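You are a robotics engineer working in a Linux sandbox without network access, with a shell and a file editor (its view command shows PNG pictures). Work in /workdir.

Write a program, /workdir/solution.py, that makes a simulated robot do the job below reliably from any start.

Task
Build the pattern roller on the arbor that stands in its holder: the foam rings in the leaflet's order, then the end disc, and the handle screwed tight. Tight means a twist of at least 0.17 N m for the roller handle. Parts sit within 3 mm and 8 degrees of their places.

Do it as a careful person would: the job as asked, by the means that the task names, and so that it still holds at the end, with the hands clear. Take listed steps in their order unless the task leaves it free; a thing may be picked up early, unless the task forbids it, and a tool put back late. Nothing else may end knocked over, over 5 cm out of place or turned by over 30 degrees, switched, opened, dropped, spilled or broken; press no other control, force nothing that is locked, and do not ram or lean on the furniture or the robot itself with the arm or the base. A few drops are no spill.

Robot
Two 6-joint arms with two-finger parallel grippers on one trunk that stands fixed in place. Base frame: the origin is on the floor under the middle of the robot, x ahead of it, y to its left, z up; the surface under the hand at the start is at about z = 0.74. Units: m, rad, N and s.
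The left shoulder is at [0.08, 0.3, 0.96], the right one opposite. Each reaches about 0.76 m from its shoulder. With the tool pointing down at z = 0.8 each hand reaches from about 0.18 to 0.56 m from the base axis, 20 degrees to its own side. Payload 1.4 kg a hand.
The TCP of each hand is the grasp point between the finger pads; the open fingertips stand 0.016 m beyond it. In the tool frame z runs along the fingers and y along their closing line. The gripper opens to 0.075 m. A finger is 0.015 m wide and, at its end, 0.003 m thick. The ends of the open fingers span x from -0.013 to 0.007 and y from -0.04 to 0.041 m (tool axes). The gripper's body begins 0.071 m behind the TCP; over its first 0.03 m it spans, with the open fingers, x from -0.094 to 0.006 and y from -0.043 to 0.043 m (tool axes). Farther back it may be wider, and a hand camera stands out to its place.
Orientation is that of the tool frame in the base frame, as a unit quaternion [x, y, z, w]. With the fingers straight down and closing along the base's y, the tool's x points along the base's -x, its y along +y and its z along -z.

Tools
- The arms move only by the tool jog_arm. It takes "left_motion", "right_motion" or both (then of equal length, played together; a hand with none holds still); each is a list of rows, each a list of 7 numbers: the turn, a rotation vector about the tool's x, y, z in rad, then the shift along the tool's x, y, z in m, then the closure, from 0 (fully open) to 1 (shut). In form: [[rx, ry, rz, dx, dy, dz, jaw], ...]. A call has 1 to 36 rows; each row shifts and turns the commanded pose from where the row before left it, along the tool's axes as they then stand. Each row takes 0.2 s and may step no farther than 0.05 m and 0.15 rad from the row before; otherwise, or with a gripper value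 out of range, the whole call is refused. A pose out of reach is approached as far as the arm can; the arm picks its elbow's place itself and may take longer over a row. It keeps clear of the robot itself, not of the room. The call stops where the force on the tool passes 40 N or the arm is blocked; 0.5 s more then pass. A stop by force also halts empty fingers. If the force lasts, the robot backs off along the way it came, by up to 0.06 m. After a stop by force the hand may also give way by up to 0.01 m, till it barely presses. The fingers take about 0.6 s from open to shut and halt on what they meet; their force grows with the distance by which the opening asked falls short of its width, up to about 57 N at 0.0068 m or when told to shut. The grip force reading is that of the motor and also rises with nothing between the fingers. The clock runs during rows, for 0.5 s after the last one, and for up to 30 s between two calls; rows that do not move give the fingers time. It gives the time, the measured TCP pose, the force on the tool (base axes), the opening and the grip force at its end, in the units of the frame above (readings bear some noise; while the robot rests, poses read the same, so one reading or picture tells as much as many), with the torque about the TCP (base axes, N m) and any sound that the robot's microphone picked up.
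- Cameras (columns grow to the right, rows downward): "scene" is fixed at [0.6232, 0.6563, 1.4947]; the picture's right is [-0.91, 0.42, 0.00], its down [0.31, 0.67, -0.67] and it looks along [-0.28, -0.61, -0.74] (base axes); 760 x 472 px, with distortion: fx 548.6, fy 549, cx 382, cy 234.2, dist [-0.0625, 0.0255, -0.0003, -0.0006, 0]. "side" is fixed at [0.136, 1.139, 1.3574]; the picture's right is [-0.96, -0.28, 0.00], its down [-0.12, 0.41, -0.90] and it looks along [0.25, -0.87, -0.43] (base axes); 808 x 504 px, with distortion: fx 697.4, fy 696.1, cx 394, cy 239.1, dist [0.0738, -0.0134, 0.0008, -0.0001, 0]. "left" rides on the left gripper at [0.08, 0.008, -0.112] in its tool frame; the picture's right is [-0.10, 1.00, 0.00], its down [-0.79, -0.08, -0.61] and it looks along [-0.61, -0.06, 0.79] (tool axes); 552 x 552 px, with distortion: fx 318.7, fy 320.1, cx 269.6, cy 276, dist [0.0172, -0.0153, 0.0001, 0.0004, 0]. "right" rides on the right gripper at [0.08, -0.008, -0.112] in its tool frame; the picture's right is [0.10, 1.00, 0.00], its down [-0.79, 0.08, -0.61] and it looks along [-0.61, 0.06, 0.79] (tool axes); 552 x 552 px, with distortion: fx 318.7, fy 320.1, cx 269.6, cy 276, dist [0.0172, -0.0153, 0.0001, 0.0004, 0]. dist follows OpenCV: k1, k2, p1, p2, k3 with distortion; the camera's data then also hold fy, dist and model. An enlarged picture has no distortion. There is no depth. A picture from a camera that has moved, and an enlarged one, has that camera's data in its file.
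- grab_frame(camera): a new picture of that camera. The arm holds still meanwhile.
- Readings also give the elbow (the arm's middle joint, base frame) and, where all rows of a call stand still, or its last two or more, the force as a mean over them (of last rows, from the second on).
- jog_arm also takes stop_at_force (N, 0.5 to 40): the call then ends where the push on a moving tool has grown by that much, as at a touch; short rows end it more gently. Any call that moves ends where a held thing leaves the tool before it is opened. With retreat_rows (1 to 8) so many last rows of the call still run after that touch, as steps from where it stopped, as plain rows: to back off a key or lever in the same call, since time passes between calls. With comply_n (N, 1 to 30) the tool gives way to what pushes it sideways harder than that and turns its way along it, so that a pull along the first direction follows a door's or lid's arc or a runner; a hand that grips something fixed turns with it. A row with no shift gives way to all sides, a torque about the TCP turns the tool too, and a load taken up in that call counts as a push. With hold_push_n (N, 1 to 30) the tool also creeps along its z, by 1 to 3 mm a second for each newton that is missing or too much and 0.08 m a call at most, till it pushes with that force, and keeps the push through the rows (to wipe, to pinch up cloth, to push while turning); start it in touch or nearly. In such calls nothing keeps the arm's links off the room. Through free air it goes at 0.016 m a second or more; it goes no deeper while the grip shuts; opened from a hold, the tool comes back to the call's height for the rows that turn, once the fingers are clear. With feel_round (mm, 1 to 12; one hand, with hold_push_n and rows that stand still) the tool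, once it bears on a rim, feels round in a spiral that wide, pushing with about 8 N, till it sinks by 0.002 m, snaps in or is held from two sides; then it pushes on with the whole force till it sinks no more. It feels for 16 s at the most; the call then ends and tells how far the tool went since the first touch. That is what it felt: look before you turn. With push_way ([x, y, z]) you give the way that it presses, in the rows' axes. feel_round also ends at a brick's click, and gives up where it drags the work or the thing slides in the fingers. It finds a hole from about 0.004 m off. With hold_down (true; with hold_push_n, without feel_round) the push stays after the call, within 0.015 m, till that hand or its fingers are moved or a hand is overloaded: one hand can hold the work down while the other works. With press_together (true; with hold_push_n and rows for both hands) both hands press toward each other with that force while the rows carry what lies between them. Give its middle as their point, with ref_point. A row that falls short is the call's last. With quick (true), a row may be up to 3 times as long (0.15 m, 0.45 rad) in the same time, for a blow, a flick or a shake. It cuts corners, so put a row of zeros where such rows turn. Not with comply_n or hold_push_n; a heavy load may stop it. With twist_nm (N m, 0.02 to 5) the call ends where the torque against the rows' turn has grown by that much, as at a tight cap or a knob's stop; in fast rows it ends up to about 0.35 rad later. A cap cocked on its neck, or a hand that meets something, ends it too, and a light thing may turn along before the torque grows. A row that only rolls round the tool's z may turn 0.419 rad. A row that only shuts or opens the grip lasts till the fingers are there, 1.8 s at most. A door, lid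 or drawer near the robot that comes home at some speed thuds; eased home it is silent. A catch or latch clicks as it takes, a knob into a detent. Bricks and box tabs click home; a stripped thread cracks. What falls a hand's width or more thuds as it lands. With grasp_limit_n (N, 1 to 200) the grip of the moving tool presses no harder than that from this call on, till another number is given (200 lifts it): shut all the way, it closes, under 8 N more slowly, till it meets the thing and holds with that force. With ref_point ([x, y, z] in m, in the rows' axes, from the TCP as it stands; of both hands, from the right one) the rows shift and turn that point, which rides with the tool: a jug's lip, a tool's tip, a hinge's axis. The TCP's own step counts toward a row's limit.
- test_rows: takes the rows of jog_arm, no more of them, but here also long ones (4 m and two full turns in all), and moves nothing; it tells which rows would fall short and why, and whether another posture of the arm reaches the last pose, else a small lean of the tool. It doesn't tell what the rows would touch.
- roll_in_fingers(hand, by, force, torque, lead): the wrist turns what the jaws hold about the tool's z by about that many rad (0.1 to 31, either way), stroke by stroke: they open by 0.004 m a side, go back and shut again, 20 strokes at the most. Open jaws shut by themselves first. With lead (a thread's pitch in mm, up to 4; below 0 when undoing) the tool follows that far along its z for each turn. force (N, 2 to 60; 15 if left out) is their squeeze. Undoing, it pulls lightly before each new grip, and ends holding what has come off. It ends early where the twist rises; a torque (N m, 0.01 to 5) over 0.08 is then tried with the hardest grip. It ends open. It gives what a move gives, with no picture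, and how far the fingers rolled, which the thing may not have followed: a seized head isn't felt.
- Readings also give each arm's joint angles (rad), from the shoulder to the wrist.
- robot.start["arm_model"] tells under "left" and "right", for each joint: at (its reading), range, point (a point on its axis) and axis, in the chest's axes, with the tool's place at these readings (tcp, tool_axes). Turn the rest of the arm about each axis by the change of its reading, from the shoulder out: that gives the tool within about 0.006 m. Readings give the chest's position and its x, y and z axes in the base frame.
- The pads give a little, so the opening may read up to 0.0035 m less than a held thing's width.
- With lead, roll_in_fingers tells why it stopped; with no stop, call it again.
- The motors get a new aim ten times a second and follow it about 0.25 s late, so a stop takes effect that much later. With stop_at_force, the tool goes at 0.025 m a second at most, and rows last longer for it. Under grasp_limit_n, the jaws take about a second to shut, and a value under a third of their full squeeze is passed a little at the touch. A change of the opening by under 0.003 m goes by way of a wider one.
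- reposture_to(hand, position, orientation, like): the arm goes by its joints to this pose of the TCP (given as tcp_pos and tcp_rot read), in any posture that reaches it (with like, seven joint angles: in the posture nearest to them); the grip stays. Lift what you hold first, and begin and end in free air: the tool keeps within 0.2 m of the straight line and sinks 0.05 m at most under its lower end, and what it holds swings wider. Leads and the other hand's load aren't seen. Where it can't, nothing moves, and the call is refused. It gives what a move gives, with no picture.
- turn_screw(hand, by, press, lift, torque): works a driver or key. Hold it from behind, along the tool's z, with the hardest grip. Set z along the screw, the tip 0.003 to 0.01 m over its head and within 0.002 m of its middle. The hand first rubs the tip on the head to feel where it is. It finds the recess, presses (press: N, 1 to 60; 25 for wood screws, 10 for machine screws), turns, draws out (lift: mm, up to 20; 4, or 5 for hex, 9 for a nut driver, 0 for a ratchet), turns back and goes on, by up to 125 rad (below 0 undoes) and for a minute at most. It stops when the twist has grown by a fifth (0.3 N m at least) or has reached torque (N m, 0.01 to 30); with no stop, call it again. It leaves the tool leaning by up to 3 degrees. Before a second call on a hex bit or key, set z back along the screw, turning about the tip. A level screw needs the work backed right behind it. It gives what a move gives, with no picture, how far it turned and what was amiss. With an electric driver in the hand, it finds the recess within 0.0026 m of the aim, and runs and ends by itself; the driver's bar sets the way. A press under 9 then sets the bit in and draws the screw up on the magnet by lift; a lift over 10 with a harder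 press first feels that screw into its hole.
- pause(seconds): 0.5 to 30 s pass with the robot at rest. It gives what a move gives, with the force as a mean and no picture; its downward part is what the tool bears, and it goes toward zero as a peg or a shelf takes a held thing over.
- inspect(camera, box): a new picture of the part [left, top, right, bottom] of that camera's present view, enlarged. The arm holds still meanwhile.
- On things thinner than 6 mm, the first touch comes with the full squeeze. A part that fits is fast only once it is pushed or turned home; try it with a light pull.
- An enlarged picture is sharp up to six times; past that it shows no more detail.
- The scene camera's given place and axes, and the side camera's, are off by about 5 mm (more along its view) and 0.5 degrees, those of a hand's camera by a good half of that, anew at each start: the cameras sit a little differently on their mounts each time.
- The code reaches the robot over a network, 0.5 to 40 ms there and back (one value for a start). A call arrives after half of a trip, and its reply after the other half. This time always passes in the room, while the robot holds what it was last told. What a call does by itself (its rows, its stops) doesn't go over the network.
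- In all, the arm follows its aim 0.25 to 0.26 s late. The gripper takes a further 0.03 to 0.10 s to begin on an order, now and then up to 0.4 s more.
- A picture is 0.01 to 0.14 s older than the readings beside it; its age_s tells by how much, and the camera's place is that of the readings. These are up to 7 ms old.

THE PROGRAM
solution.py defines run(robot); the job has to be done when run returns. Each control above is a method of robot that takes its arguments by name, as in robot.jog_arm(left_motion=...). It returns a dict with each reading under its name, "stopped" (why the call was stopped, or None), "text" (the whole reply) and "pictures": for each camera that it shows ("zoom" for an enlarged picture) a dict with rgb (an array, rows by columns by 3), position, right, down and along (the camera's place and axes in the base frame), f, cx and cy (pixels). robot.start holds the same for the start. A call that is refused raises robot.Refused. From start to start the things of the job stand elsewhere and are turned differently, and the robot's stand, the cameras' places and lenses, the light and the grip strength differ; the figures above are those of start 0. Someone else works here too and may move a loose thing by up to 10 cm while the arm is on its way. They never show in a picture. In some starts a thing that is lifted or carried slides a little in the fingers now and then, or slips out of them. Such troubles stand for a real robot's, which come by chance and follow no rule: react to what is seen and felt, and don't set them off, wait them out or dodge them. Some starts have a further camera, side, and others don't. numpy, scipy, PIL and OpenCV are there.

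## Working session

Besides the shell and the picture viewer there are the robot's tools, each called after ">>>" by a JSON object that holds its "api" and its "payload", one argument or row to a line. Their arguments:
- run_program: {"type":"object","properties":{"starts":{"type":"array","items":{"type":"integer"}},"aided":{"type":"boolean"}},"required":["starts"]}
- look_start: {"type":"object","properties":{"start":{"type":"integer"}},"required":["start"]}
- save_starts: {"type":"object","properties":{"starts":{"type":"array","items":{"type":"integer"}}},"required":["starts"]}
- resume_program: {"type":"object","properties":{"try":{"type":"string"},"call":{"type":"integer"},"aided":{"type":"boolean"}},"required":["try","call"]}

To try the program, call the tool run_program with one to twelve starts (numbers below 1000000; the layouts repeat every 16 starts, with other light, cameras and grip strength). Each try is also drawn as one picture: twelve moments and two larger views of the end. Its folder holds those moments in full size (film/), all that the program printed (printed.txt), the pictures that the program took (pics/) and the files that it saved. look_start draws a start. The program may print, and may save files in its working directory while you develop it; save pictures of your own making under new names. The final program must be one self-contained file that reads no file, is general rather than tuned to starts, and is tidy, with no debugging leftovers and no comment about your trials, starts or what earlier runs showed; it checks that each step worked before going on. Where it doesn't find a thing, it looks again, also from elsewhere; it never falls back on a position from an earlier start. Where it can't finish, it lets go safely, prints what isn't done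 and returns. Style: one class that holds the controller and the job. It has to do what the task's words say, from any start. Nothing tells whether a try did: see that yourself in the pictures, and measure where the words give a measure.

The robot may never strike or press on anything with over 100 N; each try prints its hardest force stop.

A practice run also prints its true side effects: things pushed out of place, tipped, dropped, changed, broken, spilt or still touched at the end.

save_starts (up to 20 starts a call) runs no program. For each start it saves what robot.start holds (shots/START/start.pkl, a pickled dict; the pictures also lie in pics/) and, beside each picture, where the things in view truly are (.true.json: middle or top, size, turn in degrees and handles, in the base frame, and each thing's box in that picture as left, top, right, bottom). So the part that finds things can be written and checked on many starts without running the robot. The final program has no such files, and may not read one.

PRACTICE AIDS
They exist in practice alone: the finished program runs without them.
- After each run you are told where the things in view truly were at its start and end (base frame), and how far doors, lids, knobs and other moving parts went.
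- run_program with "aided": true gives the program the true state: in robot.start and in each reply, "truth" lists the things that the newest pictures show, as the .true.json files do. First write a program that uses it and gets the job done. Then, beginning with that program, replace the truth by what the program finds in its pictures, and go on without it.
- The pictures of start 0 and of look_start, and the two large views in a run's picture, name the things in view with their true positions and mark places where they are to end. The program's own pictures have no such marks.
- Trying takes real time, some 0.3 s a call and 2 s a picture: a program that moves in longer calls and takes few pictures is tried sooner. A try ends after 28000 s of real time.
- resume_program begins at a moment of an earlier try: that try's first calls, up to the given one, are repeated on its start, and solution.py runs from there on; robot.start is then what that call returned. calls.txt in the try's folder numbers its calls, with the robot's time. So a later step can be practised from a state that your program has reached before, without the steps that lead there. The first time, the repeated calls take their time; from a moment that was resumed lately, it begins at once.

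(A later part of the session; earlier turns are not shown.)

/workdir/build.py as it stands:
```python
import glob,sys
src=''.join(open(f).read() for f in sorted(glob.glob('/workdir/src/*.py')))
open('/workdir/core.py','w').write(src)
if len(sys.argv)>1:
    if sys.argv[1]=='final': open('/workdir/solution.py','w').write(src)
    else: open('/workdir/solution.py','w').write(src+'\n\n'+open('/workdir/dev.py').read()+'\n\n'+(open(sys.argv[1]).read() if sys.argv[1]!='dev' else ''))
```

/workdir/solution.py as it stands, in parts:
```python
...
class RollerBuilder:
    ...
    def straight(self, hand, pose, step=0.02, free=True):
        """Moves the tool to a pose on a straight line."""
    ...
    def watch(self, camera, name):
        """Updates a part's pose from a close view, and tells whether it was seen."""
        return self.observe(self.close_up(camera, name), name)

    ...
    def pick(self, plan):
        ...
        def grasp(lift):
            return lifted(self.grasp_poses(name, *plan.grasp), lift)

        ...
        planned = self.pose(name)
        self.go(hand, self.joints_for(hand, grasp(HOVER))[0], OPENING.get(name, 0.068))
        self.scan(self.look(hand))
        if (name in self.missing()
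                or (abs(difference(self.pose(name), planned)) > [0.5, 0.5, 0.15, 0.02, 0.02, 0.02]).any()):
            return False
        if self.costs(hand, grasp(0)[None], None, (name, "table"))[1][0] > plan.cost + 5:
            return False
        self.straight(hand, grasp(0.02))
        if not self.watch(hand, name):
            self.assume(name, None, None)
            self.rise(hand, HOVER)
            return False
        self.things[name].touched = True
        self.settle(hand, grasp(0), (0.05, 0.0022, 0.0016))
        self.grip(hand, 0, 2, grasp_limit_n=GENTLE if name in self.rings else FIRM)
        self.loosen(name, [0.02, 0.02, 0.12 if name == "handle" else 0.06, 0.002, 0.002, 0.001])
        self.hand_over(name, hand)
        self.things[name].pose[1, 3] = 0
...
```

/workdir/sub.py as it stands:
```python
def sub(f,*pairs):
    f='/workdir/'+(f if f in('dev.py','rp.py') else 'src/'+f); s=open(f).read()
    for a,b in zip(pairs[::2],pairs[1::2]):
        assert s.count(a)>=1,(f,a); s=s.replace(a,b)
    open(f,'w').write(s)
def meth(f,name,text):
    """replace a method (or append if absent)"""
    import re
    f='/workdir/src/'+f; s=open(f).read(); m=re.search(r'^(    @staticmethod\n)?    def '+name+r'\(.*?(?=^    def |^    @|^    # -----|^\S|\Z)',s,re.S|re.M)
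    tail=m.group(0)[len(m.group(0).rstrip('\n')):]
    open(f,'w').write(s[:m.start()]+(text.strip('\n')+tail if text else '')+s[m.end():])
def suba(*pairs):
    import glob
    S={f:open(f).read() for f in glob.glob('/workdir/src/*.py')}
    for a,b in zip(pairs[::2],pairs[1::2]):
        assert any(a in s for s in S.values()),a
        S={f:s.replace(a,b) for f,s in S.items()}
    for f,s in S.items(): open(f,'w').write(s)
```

```bash
cd /workdir; cp tmp/final_023.py solution.py; ./ol 28 52 | sed -n '1,30p'; n=$(grep -a -m1 'pick.*diamond ring 1' runs/028_start52/log.txt | tr -d '[' | cut -d']' -f1); ./lg 28 52 $n $((n+12)) 'moved' | cut -c1-120
```

```text
[0] DROPS [(2, 'lined'), (7, 'lined'), (8, 'carry'), (8, 'lined')]
[0] >> hunt ['holder']
[16] >> hunt ['diamond ring 1', 'diamond ring 2', 'dotted ring 1', 'dotted ring 2', 'ribbed ring 1', 'ribbed ring 2', 'striped rin
[16] >> fetch dotted
[16] >> pick cost=0.04 dotted ring 2 left [0.56, 0.44, 0.0] direct=True
[39] >> fetch ribbed
[39] >> pick cost=0.06 ribbed ring 2 left [-1.06, 0.35, 0.0] direct=True
[65] >> fetch diamond
[65] >> pick cost=0.62 diamond ring 2 right [-0.73, 0.66, 0.0] direct=True
[87] >> DROPPED diamond ring 2 lined
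[87] NOW [([0.196, 0.212, 0.748], -44.0, 0), ([0.46, 0.1, 0.851], 180.0, 0)]
[87] >> free_hands
[91] >> check_arbor
[98] >> fetch striped
[98] >> pick cost=0.13 striped ring 1 left [0.2, 0.52, 0.0] direct=True
[122] >> fetch diamond
[122] >> pick cost=3.09 diamond ring 1 left [0.01, -0.21, 0.0] direct=False
[127] >> hunt ['diamond ring 1']
[129] >> pick cost=3.11 diamond ring 1 left [0.1, -0.21, 0.0] direct=False
[134] >> hunt ['diamond ring 1']
[136] >> pick cost=3.11 diamond ring 1 left [0.1, -0.21, 0.0] direct=False
[141] >> hunt ['diamond ring 1']
[143] >> pick cost=3.11 diamond ring 1 left [0.1, -0.21, 0.0] direct=False
[148] >> hunt ['diamond ring 1']
[150] >> pick cost=3.11 diamond ring 1 left [0.1, -0.21, 0.0] direct=False
[155] >> hunt ['diamond ring 1']
[157] >> pick cost=3.11 diamond ring 1 left [0.1, -0.21, 0.0] direct=False
[162] >> hunt ['diamond ring 1']
[164] >> pick cost=3.11 diamond ring 1 left [0.1, -0.21, 0.0] direct=False
[169] >> hunt ['diamond ring 1']
[122] obs left striped ring 1: True m0.81 c1.00 o1.9 s0.65
[122] >> fetch diamond
[122] >> pick cost=3.09 name=diamond ring 1 hand=left grasp=[0.01, -0.21, 0.0] direct=False
[122] >> park right
[123] travel left 2 err [ 0.1 -4.1 0.2 0.6 -0.8 -1.4] [ 0.2 -0.2 0.7] mv 
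[124] obs left left fingers: True m0.96 c1.00 o1.3 s1.00
[124] obs left diamond ring 1: True m0.68 c1.00 o0.7 s0.19
[124] obs left dotted ring 1: True m0.91 c1.00 o0.8 s0.82
[124] obs left ribbed ring 1: True m0.48 c1.00 o0.3 s0.06
[125] travel left 3 err [-1.1 -3.6 2.2 -0.8 1.6 1.6] [0.1 0.4 0.2] mv 
[127] travel left 4 err [ 0.3 0.5 -2.4 -0.8 -3.7 -2.9] [ 0.7 -0.9 0.2] mv 
[127] >> hunt ['diamond ring 1']
[127] >> park left
[128] travel left 1 err [-5.1 1.4 -5.1 2.4 -5.9 -4.9] [0.1 0.9 1.1] mv 
[128] >> park right
[129] obs scene holder: True m0.66 c0.94 o1.8 s0.58
[129] obs scene dotted ring 1: True m0.87 c1.00 o0.9 s1.00
[129] obs scene ribbed ring 1: True m0.68 c1.00 o1.2 s0.68
[129] obs scene disc: True m0.86 c1.00 o0.3 s1.00
[129] obs scene handle: True m0.73 c1.00 o0.8 s1.00
[129] search scene diamond ring 1 True [194.4 208.8 740.0]
[129] >> pick cost=3.11 name=diamond ring 1 hand=left grasp=[0.1, -0.21, 0.0] direct=False
[129] >> park right
[130] travel left 1 err [-3.1 -1.4 -2.3 4.6 -1.8 -3.5] [0.2 0.3 0.9] mv 
[131] obs left left fingers: True m0.93 c1.00 o0.7 s1.00
[131] obs left diamond ring 1: True m0.73 c1.00 o0.4 s0.26
[131] obs left dotted ring 1: True m0.90 c1.00 o0.9 s0.63
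[132] travel left 3 err [-2.2 -4.2 1.6 -0.4 1.6 1.8] [0.4 0.4 0.4] mv 
[134] travel left 4 err [ 3.2 5.9 -4.5 -4.3 -1.0 -1.0] [ 1.5 -1.3 -0.7] mv 
[134] >> hunt ['diamond ring 1']
[134] >> park left
```

```bash
cd /workdir && for s in 59 61; do echo == $s; ./ol 28 $s | sed -n '/DROPPED handle/,$p' | head -22; done; echo == 63; ./ol 28 63 | sed -n '/DROPPED rib/,+12p'
```

```text
== 59
[263] >> DROPPED handle carry
[263] NOW [([0.407, -0.061, 0.752], 12.0, 90)]
[263] >> free_hands
[266] >> check_arbor
[275] >> fetch handle
[275] >> hunt ['handle']
[278] >> find_bore
[282] >> pick cost=15.15 handle right [1.79, 0.87, 0.0] direct=False
[291] !! pick something is in the right hand's way
[291] >> free_hands
[294] >> check_arbor
[294] >> fetch handle
[294] >> find_bore
[299] >> pick cost=15.18 handle right [1.78, 0.87, 0.0] direct=False
[308] !! pick something is in the right hand's way
[308] >> free_hands
[311] >> check_arbor
[311] >> fetch handle
[311] >> find_bore
[316] >> pick cost=15.12 handle right [1.79, 0.87, 0.0] direct=False
[325] !! pick something is in the right hand's way
[325] >> free_hands
== 61
[253] >> DROPPED handle carry
[253] NOW [([0.593, 0.074, 0.752], 85.0, 90)]
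[253] >> free_hands
[256] >> check_arbor
[265] >> fetch handle
[265] >> hunt ['handle']
[271] >> find_bore
[274] >> free_hands
[276] >> check_arbor
[285] >> fetch handle
[285] >> hunt ['handle']
[291] >> find_bore
[294] >> free_hands
[296] >> check_arbor
[305] >> fetch handle
[305] >> hunt ['handle']
[311] >> find_bore
[314] >> free_hands
[316] >> check_arbor
[322] >> fetch handle
[322] >> find_bore
[325] >> free_hands
== 63
[171] >> DROPPED ribbed ring 2 lined
[171] NOW [([0.461, 0.15, 0.835], -90.0, 0), ([0.461, 0.15, 0.899], 90.0, 0)]
[171] >> free_hands
[175] >> check_arbor
[184] >> fetch ribbed
[184] >> hunt ['ribbed ring 2']
[231] >> free_hands
[233] >> check_arbor
[235] >> fetch dotted
[235] >> pick cost=0.19 dotted ring 1 left [-1.02, 0.35, 0.0] direct=True
[259] >> fetch disc
[259] >> pick cost=0.66 disc left [-0.64, 0.52, 0.0] direct=True
[271] >> DROPPED disc lift
```

```bash
cd /workdir && python3 - <<'E'
from sub import *
suba('''        self.straight(hand, grasp(0.02))
        if not self.watch(hand, name):
''','''        self.straight(hand, grasp(0.02))
        if self.watch(hand, name) is False:
''')
E
python3 build.py final; diff tmp/final_023.py solution.py; (python3 t_mock.py 0:16 > tmp/mockA.txt 2>&1 & python3 t_mock.py 16:32 > tmp/mockB.txt 2>&1; wait); cat tmp/mockA.txt tmp/mockB.txt | cut -c1-170
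```

```text
268c268
<             width=start[hand + "_gripper_width"], held=None, drag=DRAG.copy(), rest=None)
---
>             width=start[hand + "_gripper_width"], held=None, source=None, drag=DRAG.copy(), rest=None)
709,710c709,711
<             if (fit and fit.share > 0.5 and fit.match > max(0.5 if name in self.rings else 0.55, least / fit.share)
<                     and fit.colour > (0.2 if fit.match > 0.85 else 0.5)):
---
>             if (fit and fit.share > 0.5 and fit.match > (0.5 if name in self.rings else 0.55)
>                     and fit.colour > (0.2 if fit.match > 0.85 else 0.5)
>                     and fit.match * fit.share * (fit.colour if name in self.rings else 1) > least):
748c749,750
<         return self.match(view, name, [shifted(pose, place) for place in places[:4] for pose in poses], spread, 0.53)
---
>         return self.match(view, name, [shifted(pose, place) for place in places[:4] for pose in poses], spread,
>                           {"ribbed": 0.41, "disc": 0.62}.get(kind, 0.53))
1198,1200c1200,1203
<             over = frame(arbor[:3, 3] + (STUD_TOP + 0.025 + GRIP_HEIGHT.get(name, 0.011)) * UP,
<                          attitude(ends, end_tilts))
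<             giving = self.costs(hand, over @ frame(-PAD), 0.05, self.stack + ["arbor"])[1].reshape(-1, len(TILTS))
---
>             over = frame(arbor[:3, 3] + (STUD_TOP + GRIP_HEIGHT.get(name, 0.011)) * UP,
>                          attitude(ends, end_tilts)) @ frame(-PAD)
>             giving = np.maximum(*(self.costs(hand, shifted(over, lift * UP), 0.05, self.stack + ["arbor"])[1]
>                                   for lift in (-0.015, 0.025))).reshape(-1, len(TILTS))
1238c1241
<         """Takes a part from the table. False if it is not where it was, or something has come in the way."""
---
>         """Takes a part. False if it is not where it was, or something has come in the way."""
1264,1265c1267,1270
<         arm.held = name
<         self.rise(hand, HOVER)
---
>         arm.held, arm.source = name, self.tool(hand)
>         free = self.holds(hand) and not self.threaded(name)
>         if free:
>             self.rise(hand, HOVER)
1267c1272,1273
<         self.withdraw(hand)
---
>         if free:
>             self.withdraw(hand)
1275a1282,1290
>     def put_back(self, hand):
>         """Lays the held part down where it was taken from."""
>         name, source = self.arms[hand].held, self.arms[hand].source
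>         self.go(hand, self.joints_for(hand, lifted(source, HOVER))[0])
>         self.straight(hand, lifted(source, 0.002), 0.008, False)
>         self.let_go(hand, None)
>         self.assume(name, None, None)
>         self.rise(hand, HOVER + 0.02)
> 
1294a1310
>             self.put_back(hand)
1316a1333
>         self.loosen("handle", [0.1, 0.1, 0.1, 0.004, 0.004, 0.002])
1348c1365
<                 if plan.direct:
---
>                 if plan.direct or self.threaded(plan.name):
1366a1384,1388
>     def threaded(self, name):
>         """Whether a part has sunk so far onto the arbor that the arbor might come up with it."""
>         mouth = SHAFT_TOP if name in self.rings else STUD_TOP
>         return norm(self.relative(name, "arbor")[:2, 3]) < 0.008 and self.height(name) < mouth - 0.005
> 
1381,1382c1403,1405
<         q, cost = self.costs(hand, self.over_arbor(hand, STUD_TOP + 0.022, yaws), None, self.stack + ["arbor"])
<         cost = worst(cost + 0.3 * q[:, 5] ** 2, 12 if name == "handle" else 0, 0)
---
>         (q, above), (_, below) = (self.costs(hand, self.over_arbor(hand, STUD_TOP + lift, yaws), None,
>                                              self.stack + ["arbor"]) for lift in (0.022, -0.013))
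>         cost = worst(np.maximum(above, below) + 0.3 * q[:, 5] ** 2, 12 if name == "handle" else 0, 0)
1412c1435
<             if norm(self.misfit(hand, hover(), play)[0]) < 1.2:
---
>             if norm(self.misfit(hand, hover(), play)[0]) < 1.2 or self.threaded(self.arms[hand].held):
1429,1432c1452,1463
<     def mount(self, hand):
<         """Threads the held ring or disc onto the arbor, guides it down as far as the palm allows and lets it go."""
<         name, yaw = self.arms[hand].held, self.bring(hand)
<         if name == "disc":
---
>     def thread(self, hand):
>         """Gets the held part onto the arbor, or rights one that hangs there already, and tells its yaw."""
>         name = self.arms[hand].held
>         if self.threaded(name):
>             yaw = yaw_of(self.relative(name, "arbor"))
>             yaw -= wrap(yaw, np.pi / 2) * (name in self.rings)
>             self.straight(hand, self.over_arbor(hand, self.height(name) - 0.002, yaw), 0.008, False)
>             return yaw
>         yaw = self.bring(hand)
>         if name == "handle":
>             self.enter(hand, STUD_TOP, yaw, (0.025, 0.0006, 0.0025), 0.011)
>         elif name == "disc":
1436a1468,1472
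>         return yaw
> 
>     def mount(self, hand):
>         """Threads the held ring or disc onto the arbor, guides it down as far as the palm allows and lets it go."""
>         name, yaw = self.arms[hand].held, self.thread(hand)
1451,1452c1487
<         yaw = self.bring(hand)
<         self.enter(hand, STUD_TOP, yaw, (0.025, 0.0006, 0.0025), 0.011)
---
>         yaw = self.thread(hand)
1576c1611,1614
<                 else:
---
>                 if self.holds(hand) and arm.held == "handle" and self.threaded("handle"):
>                     self.let_go(hand, "arbor")
>                     self.add_to_stack("handle", self.height("handle"))
>                 elif not self.holds(hand) or self.threaded(arm.held):
0 OK   [463  97] dotl0.0 ribl0.0 dial0.0 strl1.0 dial0.0 ribl1.0 dotl2.6* dotl0.0 disl4.0 hanr1.9* hanl0.0 39s
1 OK   [464 149] dotl0.2 ribl0.0 dial0.0 strl0.0 dial0.0 ribl0.0 dotl0.2 disl1.7 hanl0.0 27s
2 OK   [460   2] dotl0.3 ribl0.0 diar0.0 strl0.1 diar1.6 ribl0.0 dotl0.5 disr0.0 hanl0.0 31s
3 OK   [508 149] dotl0.0 ribl0.0 dial0.0 strl0.0 dial0.9 ribl0.0 dotl0.6 disl0.7 hanl0.0 31s
4 OK   [464 102] dotl0.1 ribl0.0 dial0.1 strl0.0 diar1.9 ribl0.0 dotr0.5 disr0.7 hanl0.0 30s
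5 OK   [460  48] dotl0.0 ribl0.2 dial0.0 strr0.3 dial0.0 ribr2.4 dotl0.0 disr0.1 hanr1.5* hanl0.0 49s
6 OK   [460 -48] dotr0.0 ribr0.0 dial0.1 strr0.0 diar1.0 ribl0.1 dotr0.2 disr0.0 hanr0.7 30s
7 OK   [462 -46] dotr0.1 ribr0.1 diar0.1 strr0.0 dial0.1 ribl0.4 dotl0.8 disr0.0 hanr1.0 35s
8 OK   [514  47] dotl0.1 ribl0.1 dial0.1 strl0.5 dial0.1 ribl0.2 dotr0.6 disl0.1 hanl0.4 26s
9 OK   [505  51] dotl0.0 ribl0.0 dial0.1 strl0.0 diar1.6 ribl0.0 dotl0.4 disr0.4 hanl0.1 35s
10 OK   [465 100] dotl0.0 ribl0.0 diar0.7 strl0.2 dial0.7 ribr0.5 dotl0.0 disl0.2 hanl0.2 26s
11 OK   [512 153] dotl0.0 ribl0.2 dial0.0 strl0.0 dial0.5 ribl0.3 dotl0.1 disl2.0 hanl0.2 26s
12 OK   [510 -49] dotr0.0 ribr0.2 diar0.2 strl0.7 diar0.2 ribr0.4 dotr0.2 disl2.3 hanr0.1 15s
13 OK   [563   8] dotr0.7 ribr1.8 diar0.7 strl1.1 dial1.5 ribr0.9 dotl4.5* dotr0.8 disl0.9 hanl1.9 22s
14 OK   [ 503 -362] dotr0.0 ribr0.1 diar0.1 strr0.0 diar1.4 ribr0.2 dotr0.2 disr0.0 hanr2.4* hanr0.0 20s
15 OK   [467 152] dotl0.0 ribl0.1 dial0.0 strl0.0 dial4.0* dial0.0 ribl0.6 dotl0.1 disl0.0 hanl0.1 23s
16 OK   [463  97] dotl0.1 ribl0.1 diar0.6 strl0.4 dial1.4 ribr1.0 dotl0.1 disl0.3 hanl0.0 33s
17 OK   [464 149] dotl0.0 ribl1.1 dial0.0 strl0.2 dial0.9 ribr1.2 dotl2.9* dotl0.0 disl0.1 hanl0.0 30s
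18 OK   [460   2] dotr0.1 ribr0.0 diar0.0 strr0.0 dial0.3 ribr0.1 dotl0.1 disl0.6 hanl0.0 36s
19 OK   [508 149] dotl0.0 ribl0.0 dial0.0 strl0.0 dial0.6 ribr1.6* ribl0.0 dotl0.2 disl1.5 hanl0.6 32s
20 OK   [464 102] dotl0.0 ribl0.0 dial0.0 strl0.7 dial0.0 ribl0.2 dotl0.0 disl0.0 hanl1.1 34s
21 OK   [460  48] dotl0.0 ribl0.3 dial0.3 strl0.1 diar1.5 ribr0.4 dotr0.1 disl0.0 hanr12.9*[530,46] hanl0.0 47s
22 OK   [460 -48] dotr0.1 ribr0.0 diar0.0 strr0.0 diar0.1 ribr0.3 dotr0.5 disl0.1 hanr0.0 29s
23 OK   [462 -46] dotr0.1 ribr0.0 dial0.4 strl0.1 diar0.8 ribr0.0 dotl0.2 disl2.9* disl0.0 hanr0.1 39s
24 OK   [514  47] dotl0.1 ribl0.3 dial0.1 strr1.3 dial0.2 ribl0.4 dotl0.2 disl0.1 hanl0.4 26s
25 OK   [505  51] dotl0.0 ribl0.0 dial0.2 strl0.1 diar1.2 ribl0.4 dotr0.4 disr0.5 hanl0.1 34s
26 OK   [465 100] dotl0.1 ribl0.2 dial0.0 strl0.1 dial0.1 ribr0.5 dotl0.1 disl0.0 hanl0.5 26s
27 OK   [512 153] dotl0.0 ribl0.0 dial0.0 strl0.9 dial0.1 ribl0.1 dotl0.9 disl0.1 hanl0.3 18s
28 OK   [510 -49] dotr0.0 ribr0.4 diar0.1 strr0.1 dial0.7 ribr17.4*[585,-62] ribr0.1 dotr0.1 disl0.6 hanl2.6* hanr0.1 24s
29 OK   [563   8] dotr0.7 ribr0.8 diar0.7 strl1.0 diar1.0 ribr1.0 dotr0.7 disl0.9 hanl1.9 21s
30 OK   [ 503 -362] dotr0.0 ribr0.0 diar0.1 strr0.4 diar0.0 ribr0.1 dotr0.2 disr0.0 hanr0.3 18s
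31 OK   [467 152] dotl0.0 ribl0.0 dial0.0 strl0.1 diar1.5* dial0.0 ribl1.3 dotr2.7* dotl0.0 disl0.8 hanl0.0 25s
```

```bash
cd /workdir && ls && wc solution.py && md5sum solution.py && cp solution.py tmp/cur_check.py && python build.py final && md5sum solution.py && awk 'length>120' solution.py | wc -l
```

```text
__pycache__
build.py
cal1.py
cal2.py
cal3.py
col1.py
core.py
dev.py
draw.py
geo1.py
kin.py
lg
mont.py
ol
pics
pnp0.py
pv.py
rp.py
runs
shots
solution.py
src
src_v1
src_v2
src_v3
src_v4
src_v5
src_v6
start0
sub.py
summ.py
t1.py
t2.py
t_bare.py
t_ca.py
t_d.py
t_drag.py
t_edge.py
t_enter.py
t_false.py
t_fing.py
t_first.py
t_fs.py
t_geo.py
t_lag.py
t_lag2.py
t_leaf.py
t_leaf0.py
t_mock.py
t_moves.py
t_plan.py
t_scene.py
t_slide.py
t_tw.py
tmp
vis.py
x1.py
x2.py
x3.py
x4.py
x5.py
x6.py
x7.py
x8.py
xlib.py
 1676 10505 91316 solution.py
bb63ef0441b064b1ef3f394834b300d7  solution.py
bb63ef0441b064b1ef3f394834b300d7  solution.py
0
```

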